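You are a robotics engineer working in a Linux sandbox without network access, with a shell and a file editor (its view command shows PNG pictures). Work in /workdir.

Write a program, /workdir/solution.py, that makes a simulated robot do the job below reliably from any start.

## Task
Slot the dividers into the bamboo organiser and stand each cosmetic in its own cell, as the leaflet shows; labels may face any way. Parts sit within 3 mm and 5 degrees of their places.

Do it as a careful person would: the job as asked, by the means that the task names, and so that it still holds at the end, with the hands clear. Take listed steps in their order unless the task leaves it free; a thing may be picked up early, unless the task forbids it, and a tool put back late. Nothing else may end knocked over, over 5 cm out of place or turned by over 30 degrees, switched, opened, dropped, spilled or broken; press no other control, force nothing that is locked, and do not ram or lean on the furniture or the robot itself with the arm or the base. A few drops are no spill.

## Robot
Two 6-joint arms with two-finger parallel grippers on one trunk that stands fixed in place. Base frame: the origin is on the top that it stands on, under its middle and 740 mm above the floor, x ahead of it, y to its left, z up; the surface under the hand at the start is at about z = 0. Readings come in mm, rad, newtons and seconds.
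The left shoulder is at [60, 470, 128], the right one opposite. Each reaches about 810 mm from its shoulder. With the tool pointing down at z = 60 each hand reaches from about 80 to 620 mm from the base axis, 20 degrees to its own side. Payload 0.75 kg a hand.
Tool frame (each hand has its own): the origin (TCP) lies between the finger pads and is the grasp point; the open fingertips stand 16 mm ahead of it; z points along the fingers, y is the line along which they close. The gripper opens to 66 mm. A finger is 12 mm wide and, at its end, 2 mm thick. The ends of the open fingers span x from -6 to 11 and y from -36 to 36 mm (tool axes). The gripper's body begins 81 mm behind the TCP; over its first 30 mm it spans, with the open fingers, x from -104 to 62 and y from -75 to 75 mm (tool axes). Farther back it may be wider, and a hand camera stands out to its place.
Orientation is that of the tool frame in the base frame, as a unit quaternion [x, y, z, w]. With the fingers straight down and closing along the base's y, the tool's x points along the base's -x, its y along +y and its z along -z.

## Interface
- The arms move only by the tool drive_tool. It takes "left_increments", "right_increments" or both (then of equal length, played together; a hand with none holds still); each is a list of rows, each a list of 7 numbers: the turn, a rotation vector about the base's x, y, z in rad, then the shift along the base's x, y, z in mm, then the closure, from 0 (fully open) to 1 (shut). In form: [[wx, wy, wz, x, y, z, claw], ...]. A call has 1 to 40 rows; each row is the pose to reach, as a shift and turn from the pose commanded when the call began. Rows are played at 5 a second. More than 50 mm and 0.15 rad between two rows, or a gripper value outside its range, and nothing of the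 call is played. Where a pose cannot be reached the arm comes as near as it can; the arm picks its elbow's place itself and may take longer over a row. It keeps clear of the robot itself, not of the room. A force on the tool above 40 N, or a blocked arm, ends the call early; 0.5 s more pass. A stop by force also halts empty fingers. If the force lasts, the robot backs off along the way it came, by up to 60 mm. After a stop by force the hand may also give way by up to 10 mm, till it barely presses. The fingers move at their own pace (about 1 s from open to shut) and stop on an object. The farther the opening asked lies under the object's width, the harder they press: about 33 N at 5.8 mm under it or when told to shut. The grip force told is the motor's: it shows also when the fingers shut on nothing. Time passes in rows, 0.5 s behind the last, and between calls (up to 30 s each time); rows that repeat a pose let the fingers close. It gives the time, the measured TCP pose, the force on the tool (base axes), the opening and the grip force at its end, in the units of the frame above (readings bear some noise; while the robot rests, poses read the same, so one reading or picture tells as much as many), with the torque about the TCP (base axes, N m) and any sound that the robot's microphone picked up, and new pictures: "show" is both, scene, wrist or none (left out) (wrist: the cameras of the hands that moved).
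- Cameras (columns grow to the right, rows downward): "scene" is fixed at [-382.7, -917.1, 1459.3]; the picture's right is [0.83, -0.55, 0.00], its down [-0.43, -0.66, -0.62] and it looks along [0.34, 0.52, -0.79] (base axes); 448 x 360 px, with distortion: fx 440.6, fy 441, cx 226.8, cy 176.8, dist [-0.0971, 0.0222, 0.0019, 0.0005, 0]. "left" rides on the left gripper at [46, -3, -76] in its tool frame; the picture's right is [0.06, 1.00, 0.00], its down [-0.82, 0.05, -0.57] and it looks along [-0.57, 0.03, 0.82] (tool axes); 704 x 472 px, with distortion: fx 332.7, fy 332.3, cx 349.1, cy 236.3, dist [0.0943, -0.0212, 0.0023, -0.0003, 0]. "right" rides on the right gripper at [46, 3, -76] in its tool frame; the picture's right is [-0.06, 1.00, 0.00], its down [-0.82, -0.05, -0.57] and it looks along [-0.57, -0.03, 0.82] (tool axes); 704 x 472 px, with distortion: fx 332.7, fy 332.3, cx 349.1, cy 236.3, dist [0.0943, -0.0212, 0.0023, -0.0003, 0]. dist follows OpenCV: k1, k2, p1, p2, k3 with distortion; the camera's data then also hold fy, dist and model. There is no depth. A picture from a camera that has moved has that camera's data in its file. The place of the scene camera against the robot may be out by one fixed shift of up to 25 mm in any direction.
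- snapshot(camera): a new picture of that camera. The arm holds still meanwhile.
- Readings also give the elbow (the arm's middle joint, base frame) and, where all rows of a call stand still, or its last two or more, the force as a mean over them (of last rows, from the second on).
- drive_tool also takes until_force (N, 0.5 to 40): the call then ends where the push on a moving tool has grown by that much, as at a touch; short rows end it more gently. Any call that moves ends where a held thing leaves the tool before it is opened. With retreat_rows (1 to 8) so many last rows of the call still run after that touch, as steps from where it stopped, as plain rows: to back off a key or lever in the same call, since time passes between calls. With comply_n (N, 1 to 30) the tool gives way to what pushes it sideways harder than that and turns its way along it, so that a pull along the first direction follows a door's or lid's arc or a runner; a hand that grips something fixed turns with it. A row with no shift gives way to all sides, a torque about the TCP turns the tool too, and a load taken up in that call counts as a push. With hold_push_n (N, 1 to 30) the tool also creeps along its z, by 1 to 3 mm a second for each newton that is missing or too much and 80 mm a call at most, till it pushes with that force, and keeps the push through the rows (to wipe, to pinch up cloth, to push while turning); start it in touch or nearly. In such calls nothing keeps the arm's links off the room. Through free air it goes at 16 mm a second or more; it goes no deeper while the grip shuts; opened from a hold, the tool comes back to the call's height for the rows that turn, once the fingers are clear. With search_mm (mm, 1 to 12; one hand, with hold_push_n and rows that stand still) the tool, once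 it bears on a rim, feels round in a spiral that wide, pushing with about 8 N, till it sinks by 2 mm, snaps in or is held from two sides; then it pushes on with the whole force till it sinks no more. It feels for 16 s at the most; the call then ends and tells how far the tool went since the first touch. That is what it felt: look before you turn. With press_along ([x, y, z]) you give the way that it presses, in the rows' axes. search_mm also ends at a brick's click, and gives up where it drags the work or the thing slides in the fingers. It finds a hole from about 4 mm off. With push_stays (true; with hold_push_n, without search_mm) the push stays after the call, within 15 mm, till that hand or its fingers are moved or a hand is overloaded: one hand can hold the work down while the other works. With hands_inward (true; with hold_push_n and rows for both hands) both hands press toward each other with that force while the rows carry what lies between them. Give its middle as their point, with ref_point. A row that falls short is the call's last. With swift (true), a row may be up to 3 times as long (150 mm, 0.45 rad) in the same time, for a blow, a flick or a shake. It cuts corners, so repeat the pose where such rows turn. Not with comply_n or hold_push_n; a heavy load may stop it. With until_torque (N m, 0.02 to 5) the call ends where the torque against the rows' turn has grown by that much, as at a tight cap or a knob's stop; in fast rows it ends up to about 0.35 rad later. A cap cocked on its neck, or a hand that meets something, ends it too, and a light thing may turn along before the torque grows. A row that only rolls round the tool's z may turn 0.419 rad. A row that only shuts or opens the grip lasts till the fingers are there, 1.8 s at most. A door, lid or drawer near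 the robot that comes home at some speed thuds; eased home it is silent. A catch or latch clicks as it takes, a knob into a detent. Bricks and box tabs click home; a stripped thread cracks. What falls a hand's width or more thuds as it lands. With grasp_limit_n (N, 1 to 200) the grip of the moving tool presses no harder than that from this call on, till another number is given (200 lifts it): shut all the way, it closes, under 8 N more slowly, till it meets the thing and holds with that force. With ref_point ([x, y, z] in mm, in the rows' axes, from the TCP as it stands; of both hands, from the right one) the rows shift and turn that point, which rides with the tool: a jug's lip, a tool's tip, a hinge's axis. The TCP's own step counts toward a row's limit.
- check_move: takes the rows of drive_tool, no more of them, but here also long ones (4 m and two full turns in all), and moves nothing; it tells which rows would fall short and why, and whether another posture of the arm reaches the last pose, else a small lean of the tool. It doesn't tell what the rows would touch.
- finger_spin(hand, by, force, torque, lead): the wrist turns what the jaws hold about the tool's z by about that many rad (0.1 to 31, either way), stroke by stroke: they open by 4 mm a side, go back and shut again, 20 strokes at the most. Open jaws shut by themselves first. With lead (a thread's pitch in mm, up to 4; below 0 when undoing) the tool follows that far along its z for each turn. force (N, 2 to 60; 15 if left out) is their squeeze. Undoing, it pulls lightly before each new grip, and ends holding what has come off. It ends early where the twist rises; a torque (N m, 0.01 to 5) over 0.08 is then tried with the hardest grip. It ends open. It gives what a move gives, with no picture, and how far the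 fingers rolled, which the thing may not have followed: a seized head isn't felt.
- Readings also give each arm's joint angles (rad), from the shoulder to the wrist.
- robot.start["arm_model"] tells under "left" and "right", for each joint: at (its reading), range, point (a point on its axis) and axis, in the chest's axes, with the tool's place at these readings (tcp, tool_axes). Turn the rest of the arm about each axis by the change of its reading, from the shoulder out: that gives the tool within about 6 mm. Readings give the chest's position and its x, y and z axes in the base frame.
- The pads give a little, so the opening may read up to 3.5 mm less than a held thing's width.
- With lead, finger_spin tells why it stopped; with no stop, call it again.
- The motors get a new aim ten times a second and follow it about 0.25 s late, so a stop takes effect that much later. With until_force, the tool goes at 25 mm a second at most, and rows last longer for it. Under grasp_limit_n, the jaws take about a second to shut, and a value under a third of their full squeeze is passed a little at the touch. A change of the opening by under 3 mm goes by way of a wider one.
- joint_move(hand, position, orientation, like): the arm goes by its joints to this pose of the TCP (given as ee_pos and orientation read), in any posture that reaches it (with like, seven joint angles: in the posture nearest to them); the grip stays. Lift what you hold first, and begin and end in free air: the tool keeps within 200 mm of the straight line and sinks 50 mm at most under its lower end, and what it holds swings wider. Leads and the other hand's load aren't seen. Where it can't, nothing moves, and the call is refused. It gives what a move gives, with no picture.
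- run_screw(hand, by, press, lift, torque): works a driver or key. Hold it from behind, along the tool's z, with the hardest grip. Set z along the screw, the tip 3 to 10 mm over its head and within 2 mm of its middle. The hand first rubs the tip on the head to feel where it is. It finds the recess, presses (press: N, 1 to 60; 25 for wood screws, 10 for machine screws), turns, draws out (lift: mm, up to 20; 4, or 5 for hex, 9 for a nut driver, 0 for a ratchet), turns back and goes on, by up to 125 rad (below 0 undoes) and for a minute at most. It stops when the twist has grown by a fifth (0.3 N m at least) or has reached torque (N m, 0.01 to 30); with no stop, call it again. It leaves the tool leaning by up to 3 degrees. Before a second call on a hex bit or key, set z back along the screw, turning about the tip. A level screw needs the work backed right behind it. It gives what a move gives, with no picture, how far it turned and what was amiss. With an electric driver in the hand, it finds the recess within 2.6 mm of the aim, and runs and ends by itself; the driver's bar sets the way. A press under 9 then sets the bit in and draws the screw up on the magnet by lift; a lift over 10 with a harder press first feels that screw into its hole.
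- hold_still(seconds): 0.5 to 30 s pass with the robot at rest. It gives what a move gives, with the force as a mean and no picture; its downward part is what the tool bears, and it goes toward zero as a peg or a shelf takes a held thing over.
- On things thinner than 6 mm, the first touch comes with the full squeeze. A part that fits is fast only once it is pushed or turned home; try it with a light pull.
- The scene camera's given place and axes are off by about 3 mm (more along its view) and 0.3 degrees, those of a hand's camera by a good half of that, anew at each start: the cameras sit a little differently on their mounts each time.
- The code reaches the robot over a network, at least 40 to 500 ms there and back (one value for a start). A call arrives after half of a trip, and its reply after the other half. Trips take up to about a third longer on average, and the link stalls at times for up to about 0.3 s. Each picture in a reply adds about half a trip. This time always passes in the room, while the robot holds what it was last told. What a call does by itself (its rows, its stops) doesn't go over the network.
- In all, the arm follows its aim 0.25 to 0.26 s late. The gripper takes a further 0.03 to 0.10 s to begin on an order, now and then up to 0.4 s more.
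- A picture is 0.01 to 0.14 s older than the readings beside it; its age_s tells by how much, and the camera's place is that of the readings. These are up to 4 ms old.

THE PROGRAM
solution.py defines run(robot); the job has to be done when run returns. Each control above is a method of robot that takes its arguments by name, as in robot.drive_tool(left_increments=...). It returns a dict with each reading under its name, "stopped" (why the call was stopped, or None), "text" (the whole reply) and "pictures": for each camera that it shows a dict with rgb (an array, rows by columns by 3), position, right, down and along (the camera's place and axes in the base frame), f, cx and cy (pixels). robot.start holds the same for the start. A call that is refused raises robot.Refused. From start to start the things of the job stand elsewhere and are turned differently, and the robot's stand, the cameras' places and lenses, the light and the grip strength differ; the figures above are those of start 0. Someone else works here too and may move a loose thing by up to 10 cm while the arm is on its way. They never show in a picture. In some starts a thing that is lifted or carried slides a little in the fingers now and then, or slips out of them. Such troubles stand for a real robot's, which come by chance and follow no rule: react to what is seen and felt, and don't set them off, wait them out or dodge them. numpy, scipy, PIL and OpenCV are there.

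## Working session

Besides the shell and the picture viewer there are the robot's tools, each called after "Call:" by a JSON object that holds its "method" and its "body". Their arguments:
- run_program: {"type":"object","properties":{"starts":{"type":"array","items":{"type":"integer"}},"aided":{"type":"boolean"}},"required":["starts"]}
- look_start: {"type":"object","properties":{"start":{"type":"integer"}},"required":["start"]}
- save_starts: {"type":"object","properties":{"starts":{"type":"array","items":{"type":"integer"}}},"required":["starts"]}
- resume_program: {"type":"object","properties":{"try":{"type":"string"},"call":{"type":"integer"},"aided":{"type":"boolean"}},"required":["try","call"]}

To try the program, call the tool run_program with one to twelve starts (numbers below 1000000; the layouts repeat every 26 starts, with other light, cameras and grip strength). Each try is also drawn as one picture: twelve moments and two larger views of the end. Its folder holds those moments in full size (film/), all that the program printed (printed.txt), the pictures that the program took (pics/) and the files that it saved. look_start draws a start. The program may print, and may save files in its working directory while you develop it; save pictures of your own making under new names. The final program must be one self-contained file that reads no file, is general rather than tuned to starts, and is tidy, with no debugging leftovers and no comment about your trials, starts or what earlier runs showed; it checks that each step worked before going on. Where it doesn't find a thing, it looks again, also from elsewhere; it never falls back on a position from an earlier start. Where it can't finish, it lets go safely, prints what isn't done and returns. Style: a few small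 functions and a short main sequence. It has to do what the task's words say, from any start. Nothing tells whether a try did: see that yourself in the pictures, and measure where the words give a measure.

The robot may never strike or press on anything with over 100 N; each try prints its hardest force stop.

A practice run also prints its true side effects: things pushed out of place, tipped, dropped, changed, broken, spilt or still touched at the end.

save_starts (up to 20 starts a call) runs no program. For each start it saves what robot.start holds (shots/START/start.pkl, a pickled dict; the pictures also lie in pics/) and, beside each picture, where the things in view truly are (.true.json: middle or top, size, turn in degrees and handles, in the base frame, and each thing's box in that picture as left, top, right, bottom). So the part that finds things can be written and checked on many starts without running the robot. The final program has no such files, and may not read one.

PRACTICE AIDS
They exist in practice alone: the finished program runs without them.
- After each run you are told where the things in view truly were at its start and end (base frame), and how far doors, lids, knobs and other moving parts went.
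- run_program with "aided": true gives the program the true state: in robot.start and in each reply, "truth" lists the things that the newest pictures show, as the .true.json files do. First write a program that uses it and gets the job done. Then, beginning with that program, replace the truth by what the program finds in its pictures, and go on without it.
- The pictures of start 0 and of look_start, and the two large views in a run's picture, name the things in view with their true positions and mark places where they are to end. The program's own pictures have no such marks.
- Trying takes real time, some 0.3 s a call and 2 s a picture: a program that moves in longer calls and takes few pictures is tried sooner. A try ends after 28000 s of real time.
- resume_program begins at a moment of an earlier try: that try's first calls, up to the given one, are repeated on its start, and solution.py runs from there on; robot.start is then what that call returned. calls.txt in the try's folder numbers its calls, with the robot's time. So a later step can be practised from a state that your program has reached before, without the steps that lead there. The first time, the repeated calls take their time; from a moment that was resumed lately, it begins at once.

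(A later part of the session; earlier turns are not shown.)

```bash
cd /workdir; cat src/a_core.py src/b_arm.py src/c_vision.py
```

```text
"""Build the make-up organiser as its leaflet shows: dividers first, then the cosmetics row by row.

Lengths are in mm. A pose is a 4 x 4 matrix in the base frame; most helpers take stacks of them.
"""
from collections import namedtuple
from copy import copy
from itertools import islice, product

import cv2
import numpy as np
from numpy.linalg import inv, norm
from scipy.optimize import least_squares
from scipy.spatial.transform import Rotation


class Trouble(Exception):
    """A step did not work out."""


def attempt(step, *args):
    """Try a step, and say what went wrong if it did not work out. Returns whether it did."""
    try:
        step(*args)
    except Trouble as trouble:
        print("Trouble:", trouble)
        note("TROUBLE", trouble)
        return False
    return True


# ---------------------------------------------------------------- poses

def shift(x=0.0, y=0.0, z=0.0):
    x, y, z = np.broadcast_arrays(x, y, z)
    pose = np.tile(np.eye(4), x.shape + (1, 1))
    pose[..., :3, 3] = np.stack([x, y, z], -1)
    return pose


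def turn(axis, angle):
    i, j = {"x": (1, 2), "y": (2, 0), "z": (0, 1)}[axis]
    pose = np.tile(np.eye(4), np.shape(angle) + (1, 1))
    pose[..., i, i] = pose[..., j, j] = np.cos(angle)
    pose[..., j, i], pose[..., i, j] = np.sin(angle), -np.sin(angle)
    return pose


def flat(x, y, yaw, z=0.0):
    return shift(x, y, z) @ turn("z", yaw)


def twist(step):
    """The pose of a rotation vector followed by a shift."""
    step = np.asarray(step, float)
    pose = shift(*np.moveaxis(step[..., 3:], -1, 0))
    pose[..., :3, :3] = Rotation.from_rotvec(step[..., :3].reshape(-1, 3)).as_matrix().reshape(step.shape[:-1] + (3, 3))
    return pose


def step_between(start, end):
    """Rotation vector and shift, in base axes, that lead from one pose to another."""
    rotation = Rotation.from_matrix(end[:3, :3] @ start[:3, :3].T).as_rotvec()
    return np.r_[rotation, end[:3, 3] - start[:3, 3]]


def stepped(pose, step):
    moved = twist(step)
    moved[:3, :3], moved[:3, 3] = moved[:3, :3] @ pose[:3, :3], pose[:3, 3] + step[3:]
    return moved


def carry(pose, points):
    return np.asarray(points, float) @ np.swapaxes(pose[..., :3, :3], -1, -2) + pose[..., None, :3, 3]


def rings(*radii, count):
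    """The origin, then points in circles around it."""
    angles = np.linspace(0, 2 * np.pi, count, endpoint=False)
    return np.vstack([(0, 0), *(radius * np.c_[np.cos(angles), np.sin(angles)] for radius in radii)])


def unit(vectors):
    return vectors / (norm(vectors, axis=-1, keepdims=True) + 1e-12)


deg = np.radians
DOWN = turn("y", np.pi)

# ---------------------------------------------------------------- arms

UPPER_ARM, FOREARM, HAND, OPENING = shift(59.55, 0, 300), 300.0, 199.7, 66.0
JOINT_LOW = np.array([-2.95, -1.7, 0.36, -2.0, 0.35, -2.95])
JOINT_HIGH = np.array([2.95, 1.17, 2.95, 2.0, 2.13, 2.95])
FRICTION = np.array([0.0052, 0.0128, 0.0075, 0.002, 0.002, 0.0055])
LEVER = np.array([200.0, 200.0, 200.0, 1.0, 1.0, 1.0])
# How far an arm may differ from its readings: joint offsets, then the seats of its base, its hand and its camera.
ARM_DOUBT = np.r_[0.015, 0.007, 0.005, 0.04, 0.03, 0.04, 0.005, 0.005, 1e-4, 2, 2, 3,
                  0.002, 0.002, 1e-4, 0.8, 0.8, 1.2, 0.003, 0.003, 0.003, 1.5, 1.5, 2.5]


class Arm:
    """One arm. Joint angles are always the motors' readings; poses are true ones unless called as read."""

    def __init__(self, robot, side):
        self.robot, self.side, self.sign = robot, side, 1 if side == "right" else -1
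        self.shoulder, self.error, self.closure = shift(60, -470 * self.sign, 128), np.zeros(24), 0.0
        self.read(robot.start)
        self.mount = inv(self.as_read(self.q)) @ camera_pose(robot.start["pictures"][side])
        self.aim = self.as_read(self.q - self.sag(self.q))

    def links(self, q, error=None):
        """Poses of the elbow, the wrist and the tool."""
        error = self.error if error is None else error
        q, sign, base = np.moveaxis(q + error[..., :6], -1, 0), self.sign, self.shoulder @ twist(error[..., 6:12])
        elbow = base @ turn("z", sign * q[0]) @ turn("y", q[1]) @ UPPER_ARM @ turn("y", q[2])
        wrist = elbow @ shift(z=FOREARM) @ turn("z", sign * q[3]) @ turn("y", q[4])
        return elbow, wrist, wrist @ turn("z", sign * q[5]) @ shift(z=HAND) @ twist(error[..., 12:18])

    def tool_at(self, q):
        return self.links(q)[2]

    def as_read(self, q):
        return self.links(q, np.zeros(24))[2]

    @property
    def tool(self):
        return self.tool_at(self.q)

    def is_at(self, tool):
        return norm(step_between(tool, self.tool) * LEVER) < 30

    def joints_for(self, tool):
        tool = inv(self.shoulder @ twist(self.error[6:12])) @ tool @ inv(twist(self.error[12:18]))
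        x, y, z = np.moveaxis(tool[..., :3, 3] - HAND * tool[..., :3, 2], -1, 0)
        upper, crank = norm(UPPER_ARM[:3, 3]), np.arctan2(UPPER_ARM[0, 3], UPPER_ARM[2, 3])
        bend = np.arccos(np.clip((x * x + y * y + z * z - upper ** 2 - FOREARM ** 2) / (2 * upper * FOREARM), -1, 1))
        waist = np.arctan2(y, x)
        lean = np.arctan2(np.hypot(x, y), z) - np.arctan2(FOREARM * np.sin(bend), upper + FOREARM * np.cos(bend))
        rest = turn("y", -lean - bend) @ turn("z", -waist) @ tool
        return np.stack([self.sign * waist, lean - crank, bend + crank,
                         self.sign * np.arctan2(rest[..., 1, 2], rest[..., 0, 2]),
                         np.arccos(np.clip(rest[..., 2, 2], -1, 1)),
                         self.sign * np.arctan2(rest[..., 2, 1], -rest[..., 2, 0])], -1) - self.error[:6]

    def sag(self, q):
        """How far the soft joints give under the arm's own weight."""
        outward = [np.cos(q[0]), self.sign * np.sin(q[0]), 0]
        elbow, wrist, tool = ((link - self.shoulder)[:3, 3] @ outward for link in self.links(q, np.zeros(24)))
        outer = 0.45 * (elbow + wrist) + 0.5 * wrist + 0.4 * tool
        return np.array([0, 2.7e-5 * (0.4 * elbow + outer), 1.9e-5 * (outer - 1.8 * elbow), 0, 0, 0])

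    def read(self, reply):
        tool = shift(*reply[self.side + "_ee_pos"])
        tool[:3, :3] = Rotation.from_quat(reply[self.side + "_orientation"]).as_matrix()
        self.q = np.delete(reply[self.side + "_joint angles"], 2)
        self.refine(tool)
        self.gap, self.force = reply[self.side + "_finger_gap"], np.array(reply[self.side + "_force"])

    def refine(self, tool):
        """Correct the coarse joint angles by the finer reading of the tool's pose."""
        here = self.as_read(self.q)
        slopes = np.array([step_between(here, near) for near in self.as_read(self.q + 1e-4 * np.eye(6))]) * LEVER / 1e-4
        self.q = self.q + np.linalg.solve(slopes @ slopes.T + 1e4 * np.eye(6), slopes @ (step_between(here, tool) * LEVER))

    def look(self):
        picture = self.robot.snapshot(camera=self.side)["pictures"][self.side]
        self.refine(camera_pose(picture) @ inv(self.mount))
        return View(self, picture)

    def send(self, aims, closure):
        """Play commanded poses; raises Trouble if the robot ends the call early."""
        steps = [(a, step_between(a, b)) for a, b in zip([self.aim, *aims], aims)]
        counts = [int(max(norm(step[:3]) / 0.14, norm(step[3:]) / 45)) + 1 for _, step in steps]
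        aims = [stepped(a, step * k / count) for (a, step), count in zip(steps, counts) for k in range(1, count + 1)]
        for first in range(0, len(aims), 40):
            part = aims[first:first + 40]
            rows = [[*map(float, step_between(self.aim, aim)), float(closure)] for aim in part]
            reply = self.robot.drive_tool(**{self.side + "_increments": rows})
            self.read(reply)
            self.aim, self.closure = part[-1], closure
            if reply["stopped"] or "out of reach" in reply["text"]:
                self.aim = self.as_read(self.q - self.sag(self.q))
                raise Trouble(f"the {self.side} arm stopped short ({reply['stopped'] or 'out of reach'})")

    def follow(self, path, pace=30.0, learn=0.5):
        """Go through joint angles at pace mm a row, pushing through the joints' friction and then easing off.

        The share learn of the miss at the end is put down to an error in the commanded pose.
        """
        corners = np.vstack([self.q, path])
        fine = np.vstack([corners[:1], *(np.linspace(a, b, 11)[1:] for a, b in zip(corners, corners[1:]))])
        travel = norm(np.diff(self.tool_at(fine)[:, :3, 3], axis=0), axis=1)
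        length = np.r_[0, np.cumsum(np.maximum(travel, 270 * norm(np.diff(fine, axis=0), axis=1)) + 1e-9)]
        stops = np.linspace(0, length[-1], int(length[-1] / pace) + 2)
        way = np.stack([np.interp(stops, length, angles) for angles in fine.T], 1)
        goals = list(zip(way[1:], FRICTION * np.clip(np.diff(way, axis=0) / 0.001, -1, 1)))
        goals += [goals[-1]] * 2 + [(way[-1], 0)]
        self.send([self.as_read(q - self.sag(q) + push) for q, push in goals], self.closure)
        miss = step_between(self.as_read(way[-1]), self.as_read(self.q))
        self.aim = stepped(self.aim, learn * miss * min(1, 4 / norm(miss * LEVER)))

    def glide(self, goal, pace=15.0, learn=0.5):
        """Go straight to a tool pose."""
        step = step_between(self.tool, goal)
        count = int(norm(step * LEVER) / 15) + 1
        self.follow(self.joints_for(np.array([stepped(self.tool, step * k / count) for k in range(1, count + 1)])), pace, learn)

    def settle(self, goal, within, tip=np.eye(4), depth=1.8):
        """Bring the tip of what the hand holds to where the goal has it. The wrist, which sticks least, does the fine work."""
        for _ in range(7):
            miss = step_between(self.tool @ tip, goal @ tip)
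            if abs(miss[5]) > depth or norm(miss[3:5]) > 3.5 or norm(miss[:3]) > 0.03:
                self.glide(goal)
            elif norm(miss[3:5]) > within:
                weights, turns = np.array([25, 25, 80, 1, 1, 0.3]), np.eye(6)[3:]
                slopes = np.array([step_between(self.tool @ tip, near @ tip) for near in self.tool_at(self.q + 1e-4 * turns)]) / 1e-4
                self.follow([self.q + np.linalg.lstsq((slopes * weights).T, miss * weights, rcond=None)[0] @ turns])
            else:
                return

    def set_gap(self, gap):
        """Open or shut the fingers without moving the hand."""
        self.send([self.aim] * 2, np.clip(1 - gap / OPENING, 0, 1))


def slack(q):
    """How far joint angles stay inside their useful range."""
    return np.minimum(q - JOINT_LOW, JOINT_HIGH - q).min(-1)
# ---------------------------------------------------------------- pictures

# A finger as its camera sees it, in the tool's frame with y counted from the pad.
FINGER = np.array([(-25.7, 6.8, -50.5), (-1.2, 0, 16.6), (9.1, 0, 16.8), (12.3, 11.1, -2.8),
                   (15.5, 22, -22), (32.5, 60, -53.5), (0, 60, -90), (-33, 9, -70)])


def camera_pose(picture):
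    pose = shift(*picture["position"])
    pose[:3, :3] = Rotation.from_matrix(np.transpose([picture[axis] for axis in ("right", "down", "along")])).as_matrix()
    return pose


class View:
    """A picture from a hand's camera, with the arm's state when it was taken."""

    def __init__(self, arm, picture):
        self.arm, self.q, self.gap = arm, arm.q, arm.gap
        self.mount = inv(arm.as_read(arm.q)) @ camera_pose(picture)
        self.rgb, self.dist = np.asarray(picture["rgb"], np.float32), picture["dist"]
        self.focus, self.centre = np.array([picture["f"], picture["fy"]]), np.array([picture["cx"], picture["cy"]])
        self.align()

    def align(self):
        """Place the camera, and mask the fingers, by what is known of the arm."""
        self.camera, self.tool = self.camera_for(self.arm.error), self.arm.tool_at(self.q)
        self.free = np.ones(self.rgb.shape[:2], np.uint8)
        for finger in self.fingers():
            rim = np.linspace(finger, np.roll(finger, -1, 0), 8, axis=1).reshape(-1, 3)
            cv2.fillPoly(self.free, [self.project(carry(self.tool, rim)).astype(np.int32)], 0)
        self.free = cv2.erode(self.free, np.ones((9, 9)), borderType=cv2.BORDER_CONSTANT, borderValue=0)

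    def fingers(self):
        return [(FINGER + (0, self.gap / 2, 0)) * (1, side, 1) for side in (-1, 1)]

    def camera_for(self, error):
        return self.arm.links(self.q, error)[2] @ self.mount @ twist(error[..., 18:])

    def pixels(self, points):
        """Project points of the camera's frame; those far outside its view land far outside the picture."""
        depth = np.maximum(points[..., 2], 0.6 * np.hypot(points[..., 0], points[..., 1]) + 1e-3)
        x, y = points[..., 0] / depth, points[..., 1] / depth
        (k1, k2, p1, p2), r = self.dist[:4], x * x + y * y
        gain = 1 + k1 * r + k2 * r * r + 2 * (p1 * y + p2 * x)
        return np.stack([x * gain + p2 * r, y * gain + p1 * r], -1) * self.focus + self.centre

    def project(self, points):
        return self.pixels(carry(inv(self.camera), points))

    def shows(self, points):
        """Which points of the camera's frame are in the picture and clear of the fingers."""
        return sample(self.free, self.pixels(points)) > 0

    def covers(self, place):
        """Whether the picture shows anything close above a place."""
        return self.shows(carry(inv(self.camera), place + np.mgrid[-20:21:40, -20:21:40, 0:61:30].reshape(3, -1).T)).any()


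def sample(image, pixels):
    """Interpolated values of an image at any array of pixels; zero outside it."""
    count = pixels.size // 2
    grid = np.zeros((count // 1024 + 1, 1024, 2), np.float32)
    grid.reshape(-1, 2)[:count] = pixels.reshape(-1, 2)
    values = cv2.remap(image, grid, None, cv2.INTER_LINEAR)
    return values.reshape(-1, *image.shape[2:])[:count].reshape(pixels.shape[:-1] + image.shape[2:])


# ---------------------------------------------------------------- fitting outlines
# An outline is a list of marks; a mark is three points: on the edge, a little along it, a little inside.

def edge(start, end, inward, step=5.0):
    start, end = np.array(start, float), np.array(end, float)
    count = int(norm(end - start) / step) + 1
    points = start + (end - start) * ((np.arange(count) + 0.5) / count)[:, None]
    return np.stack([points, points + 0.1 * unit(end - start), points + 0.1 * np.array(inward)], 1)


def rectangle(half_x, half_y, z, sense=1, step=5.0):
    return np.vstack([edge((k * half_x, -half_y, z), (k * half_x, half_y, z), (-k * sense, 0, 0), step) for k in (-1, 1)]
                     + [edge((-half_x, k * half_y, z), (half_x, k * half_y, z), (0, -k * sense, 0), step) for k in (-1, 1)])


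def placed(pose, outline):
    return carry(pose, outline.reshape(-1, 3)).reshape(pose.shape[:-2] + outline.shape)


def woodiness(colours):
    return colours @ np.array([1.0, 0.0, -0.5], np.float32)


def any_change(colours):
    return norm(colours, axis=-1) * 0.7


def find_edges(view, marks, reach, contrast):
    """For each mark: its normal, how far along that the nearest edge lies, how strong this is, and the mark's relative length."""
    at, ahead, inside = np.moveaxis(view.pixels(marks), 1, 0)
    along, length = unit(ahead - at), norm(ahead - at, axis=1)
    normal = along[:, ::-1] * [-1, 1]
    normal *= np.sign(((inside - at) * normal).sum(1))[:, None]
    steps = np.arange(-reach - 1, reach + 1.1, 0.5)
    strip = at[:, None, None] + steps[:, None, None] * normal[:, None, None] + np.arange(-2, 3)[:, None] * along[:, None, None]
    profile = sample(view.rgb, strip).mean(2)
    rise, steps = contrast(profile[:, 4:] - profile[:, :-4]), steps[2:-2]
    peak = np.argmax(rise * np.exp(-0.5 * (steps / reach) ** 2), 1)
    inner = np.clip(peak, 1, len(steps) - 2)
    before, top, after = (rise[np.arange(len(at)), inner + k] for k in (-1, 0, 1))
    miss = steps[inner] + 0.25 * np.clip((before - after) / np.minimum(before - 2 * top + after, -1e-6), -2, 2)
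    return normal, miss, np.clip((top - 5) / 20, 0, 1) * (peak == inner), length * len(length) / (length.sum() + 1e-9)


def fit_edges(sights, prior, spread, reaches, contrast, start=None):
    """Fit parameters to the edges in pictures, looking ever nearer. Returns them, their doubt and the share of edges met.

    A sight is (view, outline, used, shows): outline maps stacks of the used parameters to marks in the
    camera's frame, and shows tells which of their points can be seen.
    """
    spread = np.asarray(spread, float)
    state = np.zeros(len(prior)) if start is None else (start - prior) / spread
    for reach in reaches:
        parts = []
        for view, outline, used, shows in sights:
            marks = outline((prior + state * spread)[used] + np.eye(len(used) + 1, len(used), -1) * 1e-3 * spread[used])
            marks = marks[:, shows(marks[0, :, 0])]
            normal, *found = find_edges(view, marks[0], reach, contrast)
            at, slope = view.pixels(marks[:, :, 0]), np.zeros((len(normal), len(prior)))
            slope[:, used] = ((at[1:] - at[0]) * normal).sum(-1).T * 1e3
            parts.append((slope, *found))
        slope, miss, strength, length = map(np.concatenate, zip(*parts))
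        step, noise = np.zeros(len(prior)), 0.25 * reach + 0.3
        for width in (2, 1.4, 1, 1):
            trust = strength * length / (1 + ((miss - slope @ step) / (width * noise)) ** 2) ** 2 / noise ** 2
            firmness = slope.T @ (slope * trust[:, None]) + np.eye(len(prior))
            step = np.linalg.solve(firmness, slope.T @ (trust * miss) - state)
        state = state + step
    met = length * (strength > 0.15) * (np.abs(miss - slope @ step) < 1.2)
    shares = [part.sum() / (len(part) + 5) for part in np.split(met, np.cumsum([len(part[0]) for part in parts])[:-1])]
    return prior + state * spread, np.sqrt(np.diag(inv(firmness))) * spread, np.array(shares)
```

```bash
cd /workdir; cat src/d_kit.py src/e_things.py src/f_colour.py
```

```text
# ---------------------------------------------------------------- the organiser and the calibration

FELT, FLOOR, RIM, PITCH = 8.0, 16.0, 48.0, 44.0
TRAY_OUTLINE = np.vstack([rectangle(72.1, 94.1, RIM), rectangle(63.9, 85.9, RIM, -1)])
BOARD_OUTLINE = rectangle(139.2, 359.4, 7.4, -1)


def spot_tray(view):
    """Search a picture for the organiser's rim; returns its rough pose in the camera's frame."""
    across = np.arange(-300, 300, 2.0)
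    grid = np.stack(np.broadcast_arrays(across, across[:, None], RIM), -1)
    x, y = np.abs(np.meshgrid(np.arange(-80, 81, 2.0), np.arange(-102, 103, 2.0)))
    depth = np.maximum(x - 68, y - 90)
    template = ((np.abs(depth) <= 4) - 0.5 * (np.abs(depth) <= 10)).astype(np.float32)
    wood, best = woodiness(view.rgb) * view.free, (-np.inf, None)
    for plane in flat(320, 0, deg(np.arange(-15, 16, 3.0))[:, None], np.arange(-30, 31, 10.0)).reshape(-1, 4, 4):
        rectified = sample(wood, view.project(carry(plane, grid)))
        _, score, _, (column, row) = cv2.minMaxLoc(cv2.matchTemplate(rectified, template, cv2.TM_CCORR))
        if score > best[0]:
            best = score, plane @ shift(across[column] + 80, across[row] + 102)
    return inv(view.camera) @ best[1]


def lock_on(view):
    """The organiser's pose in the camera's frame, or None if the picture does not show it."""
    rough = spot_tray(view) @ shift(z=RIM)
    sight = view, lambda p: placed(rough @ twist(p) @ shift(z=-RIM), TRAY_OUTLINE), np.arange(6), view.shows
    step, _, share = fit_edges([sight], np.zeros(6), [0.06] * 3 + [10] * 3, (10, 7, 5, 3, 2), woodiness)
    note("lock", view.arm.side, step, share)
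    return rough @ twist(step) @ shift(z=-RIM) if share[0] > 0.6 else None


def finger_sight(view, used):
    """The fingers' own edges, which tell how the camera sits on the hand."""
    marks = np.vstack([np.vstack([edge(0.6 * a + 0.4 * b, b, (0, -a[1], 0), 4), edge(b, c, (0, -a[1], 0), 3), edge(c, d, (30, 0, 0), 4)])
                       for a, b, c, d, *_ in view.fingers()])
    return view, lambda p: placed(inv(view.arm.mount @ twist(p)), marks), used, lambda points: np.full(len(points), True)


def calibrate(arms, views):
    """Find how both arms differ from their readings, along with the poses of the organiser and its board."""
    prior = np.r_[np.zeros(48), 320, 0, 0, 20, 0, 0]
    spread = np.r_[ARM_DOUBT, ARM_DOUBT, 200, 200, 0.2, 3, 3, 0.01]

    def sight(view):
        def outline(p):
            tray = inv(view.camera_for(p[:, :24])) @ flat(*p[:, 24:27].T)
            return np.concatenate([placed(tray, TRAY_OUTLINE), placed(tray @ flat(*p[:, 27:].T), BOARD_OUTLINE)], 1)
        return view, outline, np.r_[24 * arms.index(view.arm) + np.arange(24), 48:54], view.shows

    def first_lock(arm):
        for view in views:
            if view.arm is arm and (pose := lock_on(view)) is not None:
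                return sight(view), placed(pose, TRAY_OUTLINE)[::20, 0]
        raise Trouble(f"the {arm.side} camera does not find the organiser")

    def mismatch(state):
        p = prior + state * spread
        return np.r_[np.ravel([outline(p[None, used])[0, ::20, 0][:len(rim)] - rim for (_, outline, used, _), rim in locks]), state]

    locks = [first_lock(arm) for arm in arms]
    start = prior + least_squares(mismatch, np.zeros(54)).x * spread
    sights = [sight(view) for view in views] + [finger_sight(view, 24 * arms.index(view.arm) + np.arange(18, 24)) for view in views]
    found, doubt, shares = fit_edges(sights, prior, spread, (14, 12, 10, 7, 5, 3, 2, 2), woodiness, start)
    note("calibration", np.degrees(found[[0, 1, 2, 3, 4, 5, 24, 25, 26, 27, 28, 29]]), found[48:], shares)
    for arm, error in zip(arms, found[:48].reshape(2, 24)):
        arm.error = error
    for view in views:
        view.align()
    return flat(*found[48:51]), flat(*found[48:51]) @ flat(*found[51:])
# ---------------------------------------------------------------- things

def lipstick(colour):
    return [(1, 25.4, 10.6, 10.7, "black"), (29.2, 75.6, 10.8, 10.8, colour)], (58, 48, 38)


def varnish(colour):
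    return [(1.3, 29.8, 13.9, 14.3, colour), (29.8, 38.5, 14.3, 9.1, colour), (38.5, 73.6, 9.1, 7.9, "white")], (56, 49, 16)


# In the leaflet's order: rows from the back, each from the left. Each has sections (two heights, the radii
# there and a colour) and the heights at which to grip it, the best first.
COSMETICS = {
    "primer": ([(1.1, 66.3, 15.8, 15.8, "beige"), (69.7, 99.8, 12.6, 12.4, "gold")], (82, 50, 91)),
    "face mist": ([(1.5, 78.7, 14.8, 14.8, "teal"), (83.6, 107.7, 10.3, 9.8, "silver")], (93, 62, 100)),
    "lip gloss": ([(1, 56.5, 10.6, 10.7, "purple"), (56.6, 97.7, 11, 10.6, "silver")], (80, 68, 45, 90)),
    "kabuki brush": ([(1.2, 54, 14.4, 14.7, "black"), (56, 77.8, 13.6, 17.2, "brown"), (77.8, 88.7, 17.2, 10.7, "brown")], (72, 40)),
    "red lipstick": lipstick("red"), "pink lipstick": lipstick("pink"), "orange lipstick": lipstick("orange"),
    "blush stick": ([(1, 24.5, 14.4, 14.4, "white"), (27.8, 69.6, 14.4, 14.4, "white")], (52, 43, 35)),
    "blue nail varnish": varnish("blue"), "green nail varnish": varnish("green"), "yellow nail varnish": varnish("yellow")}


class Block:
    """A box-shaped thing; its pose is that of the middle of its underside."""

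    def __init__(self, name, pose, size, marks=None):
        self.name, self.pose, self.half, self.height, self.marks = name, pose, np.array(size) / 2, size[2], marks

    def distance(self, points):
        beyond = np.abs(carry(inv(self.pose), points) - (0, 0, self.half[2])) - self.half
        return norm(np.maximum(beyond, 0), axis=-1) + np.minimum(beyond.max(-1), 0)

    def outline(self, pose):
        return placed(pose, self.marks)


class Divider(Block):
    """A divider that runs along its x axis. The long ones are slotted from above, the short ones from below."""

    spins, doubted, tries = turn("z", np.array([0, np.pi])), False, 0

    def __init__(self, kind, pose):
        length, slots, mouth, holds = (171, (-44, 0, 44), 36, (22, -22)) if kind == "long" else (127, (-22, 22), 0, (0, 42, -42))
        marks = [rectangle(length / 2, 2, z, step=4) for z in (0, 36)]
        marks = [part[np.abs(part[:, 0, :1] - slots).min(1) > 5] for part in marks]
        marks += [edge((x, -1, 36), (x, 1, 36), (-x, 0, 0), 0.7) for x in (-length / 2, length / 2)]
        for x, k in product(slots, (-1, 1)):
            marks += [edge((x + 4.4 * k, -1, mouth), (x + 4.4 * k, 1, mouth), (k, 0, 0), 1.5)]
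            marks += [edge((x + 2.4 * k, y, 18), (x + 2.4 * k, y, mouth), (k, 0, 0), 4)[:-1] for y in (-2, 2)]
        marks += [edge((x, y, 0), (x, y, 36), (-x, 0, 0), 3) for x in (-length / 2, length / 2) for y in (-2, 2)]
        super().__init__(kind + " divider", pose, (length, 4, 36), np.vstack(marks))
        self.colour, self.holds = "bamboo" if kind == "long" else "walnut", [(shift(x, 0, 19), 4, 2.0 * (abs(x) > 30)) for x in holds]
        self.holds += [(shift(x, 0, 18) @ turn("x", deg(side)) @ shift(z=9), 36, 0) for x in holds + (65, -65) * (kind == "long") for side in (-90, 90)]
        self.shell = np.mgrid[-1:1:21j, 0:1, 0:2:3j].reshape(3, -1).T * self.half


class Round:
    """A thing turned about its z axis; its pose is that of the middle of its foot."""

    def __init__(self, name, pose, sections):
        self.name, self.pose, self.sections = name, pose, sections
        self.profile = np.vstack([((low, lower), (high, upper)) for low, high, lower, upper, _ in sections]).T
        self.height, self.radius = self.profile.max(1)

    def distance(self, points):
        x, y, z = np.moveaxis(carry(inv(self.pose), points), -1, 0)
        off_axis, nearest = np.hypot(x, y), np.inf
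        for low, high, lower, upper, _ in self.sections:
            out, past = off_axis - np.interp(z, (low, high), (lower, upper)), np.maximum(low - z, z - high)
            nearest = np.minimum(nearest, np.hypot(np.maximum(out, 0), np.maximum(past, 0)) + np.minimum(np.maximum(out, past), 0))
        return nearest


class Cosmetic(Round):
    """A bottle, stick or brush.

    A hold is a place to grip, the width there and how much less it is liked; badge spans the colour that it is known by.
    """

    spins, doubted, tries = turn("z", deg(np.arange(0, 360, 15.0))), False, 0

    def __init__(self, name):
        super().__init__(name, None, COSMETICS[name][0])
        self.holds = [(shift(z=z), 2 * np.interp(z + np.arange(-7, 11), *self.profile).max(), (self.height - z - 17) / 8 + 5 * (z > self.height - 12))
                      for z in COSMETICS[name][1]]
        self.badge, z = self.sections[name.endswith("lipstick")][:2], np.linspace(0, self.height, 9)
        self.shell = around(deg(np.arange(0, 360, 45))[:, None], np.interp(z, *self.profile), z, 0, 0, 1)[:, :, 0].reshape(-1, 3)

    def outline(self, pose):
        """Marks on the flanks and rings for a stack of poses in the camera's frame."""
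        eye, marks = inv(pose)[:, :3, 3], []
        facing, away = np.arctan2(eye[:, 1:2], eye[:, :1]), np.hypot(eye[:, 1:2], eye[:, :1])
        for low, high, lower, upper, _ in self.sections:
            slope, z = (upper - lower) / (high - low), np.arange(low + 3, high - 1, 4.0)
            flank = np.arccos(np.clip((lower + slope * (eye[:, 2:] - low)) / away, -1, 1))
            marks += [around(facing + side * flank, lower + slope * (z - low), z, 0, slope, 1) for side in (-1, 1)]
            ring = facing + np.linspace(-np.pi, np.pi, 16, endpoint=False)
            marks += [around(ring, radius, level, 1 / radius, 0, 0) for radius, level in ((lower, low), (upper, high))]
        marks = np.concatenate(marks, 1)
        return carry(pose, marks.reshape(len(pose), -1, 3)).reshape(marks.shape)


def around(angle, radius, z, *along):
    """Marks at cylinder coordinates, on edges that run along the given change of those."""
    steps = 0.1 * np.array([(0, 0, 0), along, (0, -1, 0)])
    angle, radius, z = (value[..., None] + step for value, step in zip(np.broadcast_arrays(angle, radius, z), steps.T))
    return np.stack([radius * np.cos(angle), radius * np.sin(angle), z], -1)


def clearance(things, points):
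    return np.min([thing.distance(points) for thing in things] + [np.full(points.shape[:-1], 999.0)], 0)


def unhidden(eye, points, things):
    rays = points[:, None] + unit(eye - points)[:, None] * np.geomspace(2.5, 170, 20)[:, None]
    return clearance(things, rays).min(1) > -0.3


def in_sight(view, points, things):
    return view.shows(carry(inv(view.camera), points)) & unhidden(view.camera[:3, 3], points, things)


def refit(thing, views, others, spread, reaches=(4, 3, 2, 2), frame=None, quiet=False):
    """Fit a thing's pose to its edges, turning it about frame. Returns the share of them met in each picture."""
    frame = shift(*(thing.pose @ shift(z=thing.height / 2))[:3, 3]) if frame is None else frame
    seat = inv(frame) @ thing.pose

    def sight(view):
        marks = thing.outline((inv(view.camera) @ thing.pose)[None])[0]
        seen = in_sight(view, carry(view.camera, marks[:, 0]), [thing, *others])
        return view, lambda p: thing.outline(inv(view.camera) @ frame @ twist(p) @ seat), np.arange(6), lambda _: seen

    sights = [one for one in map(sight, views) if one[3](None).sum() > 10]
    if not sights:
        return np.zeros(1)
    step, doubt, shares = fit_edges(sights, np.zeros(6), np.array(spread) + 1e-6, reaches, any_change)
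    note("refit", thing.name, step * SHOW, doubt * SHOW, shares, skip=quiet)
    thing.pose = frame @ twist(step) @ seat
    return shares
# ---------------------------------------------------------------- colours

# Redness, blueness and brightness of each colour, and the spread of its brightness. The first three are backgrounds.
COLOURS = {"felt": (0.06, 0.13, 4.6, 0.35), "table": (-0.03, 0.08, 5.1, 0.25), "wall": (-0.13, 0.33, 4.6, 0.4),
           "beige": (0.2, -0.19, 4.75, 0.4), "gold": (0.28, -0.68, 4.4, 0.5), "teal": (-0.61, 0.02, 4.55, 0.4),
           "silver": (0.03, 0.06, 4.8, 0.6), "purple": (0.33, 0.69, 4.25, 0.4), "black": (0.05, 0.07, 3.5, 0.3),
           "brown": (0.27, -0.13, 4.3, 0.4), "red": (1.2, 0.2, 4.25, 0.4), "pink": (0.52, 0.24, 5.0, 0.4),
           "orange": (0.65, -0.52, 4.6, 0.4), "white": (0.01, 0.0, 5.3, 0.45), "green": (-0.66, -0.32, 4.4, 0.4),
           "yellow": (0.15, -0.87, 4.8, 0.4), "blue": (-0.33, 0.64, 4.4, 0.4),
           "bamboo": (0.17, -0.31, 5.0, 0.4), "walnut": (0.31, -0.24, 4.6, 0.4)}


def tints(view, board):
    """Redness, blueness and brightness of a picture, balanced on the felt and the table."""
    logs = np.log(view.rgb + 8)
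    raw = np.dstack([logs[..., 0] - logs[..., 1], logs[..., 2] - logs[..., 1], logs.mean(2)])
    x, y = np.mgrid[-300:200:6, -420:420:6].reshape(2, -1)
    felt = (np.abs(x) < 140) & (np.abs(y) < 360)
    ground = carry(inv(view.camera) @ board, np.c_[x, y, FELT * felt])
    cast = sample(raw, view.pixels(ground)) - np.where(felt[:, None], (0.06, 0.13, 4.72), (-0.03, 0.08, 5.21))
    raw -= np.median(np.vstack([cast[view.shows(ground)], (0, -0.06, -0.3)]), 0).astype(np.float32)
    raw[view.rgb.min(2) > 235, :2] = 0
    return raw


def covered(view, blocks):
    """Which pixels of the halved picture look toward the blocks."""
    mask = np.zeros(np.array(view.free.shape) // 2, np.uint8)
    for block in blocks:
        points = carry(inv(view.camera) @ block.pose, np.mgrid[-1:1:15j, -1:1:15j, 0:2:5j].reshape(3, -1).T * block.half)
        if (points[:, 2] > 10).any():
            cv2.fillConvexPoly(mask, cv2.convexHull(np.int32(view.pixels(points[points[:, 2] > 10]) / 2)), 1)
    return mask > 0


def likeness(view, board, backdrops):
    """For each pixel of the halved picture, how much it looks like each colour; it counts less on the backdrops."""
    red, blue, light = np.moveaxis(cv2.pyrDown(view.tints), -1, 0)
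    odds = []
    for a, b, level, spread in COLOURS.values():
        strength = float(np.hypot(a, b))
        fade, hue = ((red - a) * a + (blue - b) * b) / strength, (red * b - blue * a) / strength
        widths = 0.25 * strength + 0.025, 0.08 * strength + 0.035, spread
        odds.append(np.exp(-0.5 * sum((miss / width) ** 2 for miss, width in zip((fade, hue, light - level), widths))) / float(np.prod(widths)))
    on_board = covered(view, [board])
    ground = np.where(on_board, odds[0] + 0.1 * odds[1], odds[1] + odds[2]) + 4
    weight = np.where(covered(view, backdrops), np.float32(110), np.float32(255))
    return np.dstack([np.uint8(weight * one / (one + ground)) for one in odds])


def colour_at(thing, z):
    """The numbers of a cosmetic's colours at these heights."""
    numbers = np.array([list(COLOURS).index(section[4]) for section in thing.sections])
    return numbers[np.searchsorted([section[1] for section in thing.sections[:-1]], z)]


def colour_match(thing, poses, views, span=None):
    """How well each pose explains the pictures: the thing's colours within its outline and not beside it."""
    low, high = span or (0, thing.height)
    z = np.linspace(low + 3, high - 3, 12)
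    radius = np.interp(z, *thing.profile)
    offsets, total, count = radius[:, None] * [-1, -0.6, 0.6, 1] + [-4, 0, 0, 4], np.zeros(len(poses)), 12
    for view in views:
        local = inv(view.camera) @ poses
        points, axis = carry(local, z[:, None] * [0, 0, 1]), local[:, None, :3, 2]
        side = np.cross(axis, unit(points))
        met = z - radius * (axis * unit(points)).sum(-1) / (norm(side, axis=-1) + 0.01)
        pixels = view.pixels(points[:, :, None] + unit(side)[:, :, None] * offsets[..., None])
        column, row = np.moveaxis(np.clip(pixels + 0.5, 0, np.array(view.free.shape[::-1]) - 1).astype(int), -1, 0)
        like, seen = view.likeness[row // 2, column // 2, colour_at(thing, met)[..., None]], view.free[row, column]
        total, count = total + ((like * seen) @ [-0.6, 1, 1, -0.6]).sum(1) / 255, count + seen[..., 1:3].sum((1, 2))
    return total / count


def wood_match(thing, poses, views):
    """How well each pose of a divider explains the pictures: its colour on its face and not beyond the edges."""
    grid = np.mgrid[-1:1:9j, 0:1, -1:1:3j].reshape(3, -1).T
    points = np.vstack([grid * (thing.half - 4), grid[np.abs(grid).max(1) == 1] * (thing.half + 5)]) + (0, 0, thing.half[2])
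    weights, total, count = np.where(np.arange(len(points)) < len(grid), 1, -0.8), np.zeros(len(poses)), 15
    for view in views:
        local = inv(view.camera) @ poses
        pixels = view.pixels(carry(local, points))
        seen = sample(view.free, pixels) * np.abs((unit(local[:, :3, 3]) * local[:, :3, 1]).sum(1, keepdims=True))
        like = sample(view.likeness[..., list(COLOURS).index(thing.colour)], pixels / 2) / 255
        total, count = total + (like * seen) @ weights, count + seen[:, :len(grid)].sum(1)
    return total / count


def wrong_shade(thing, views):
    """By how much a cosmetic's own colour is too faint, or fainter than that of another of its kind."""
    kind = [Cosmetic(name) for name in COSMETICS if name.split()[1:] == thing.name.split()[1:]]
    shades = {one.name: colour_match(one, thing.pose[None], views, one.badge)[0] for one in kind}
    return max(0.12, *shades.values()) - shades[thing.name]


def ring_match(thing, views):
    """How golden the pictures are where a cosmetic's ring should be; this tells the ends of a plain one apart."""
    level, yellow = (thing.sections[0][1] + thing.sections[1][0]) / 2, [0.0]
    for view in views:
        local = inv(view.camera) @ thing.pose
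        facing = np.arctan2(*inv(local)[[1, 0], 3])
        points = carry(local, around(facing + np.linspace(-1, 1, 9), thing.sections[0][3], level, 0, 0, 1)[:, 0])
        yellow += list(-sample(view.tints, view.pixels(points[view.shows(points)]))[:, 1])
    return np.mean(np.clip(yellow, 0, 0.25))


def colour_votes(views, spots):
    """How much the pictures agree that a patch of each colour is at each spot."""
    votes, voters = np.zeros((*spots.shape[:-1], len(COLOURS)), np.float32), np.full(spots.shape[:-1], 2)
    for view in views:
        local = carry(inv(view.camera), spots)
        seen = view.shows(local)
        column, row = (view.pixels(local[seen]) / 2).astype(int).T
        patches = cv2.morphologyEx(view.likeness, cv2.MORPH_OPEN, np.ones((5, 5)))
        votes[seen] += patches[row, column] - 0.8 * cv2.blur(patches, (41, 41))[row, column]
        voters += seen
    return votes / voters[..., None]


def peaks(spots, votes, count, apart=35):
    """The spots with the most votes, well apart."""
    for _ in range(count):
        best = spots[np.unravel_index(votes.argmax(), votes.shape)]
        votes = np.where(norm(spots - best, axis=-1) < apart, -np.inf, votes)
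        yield best
```

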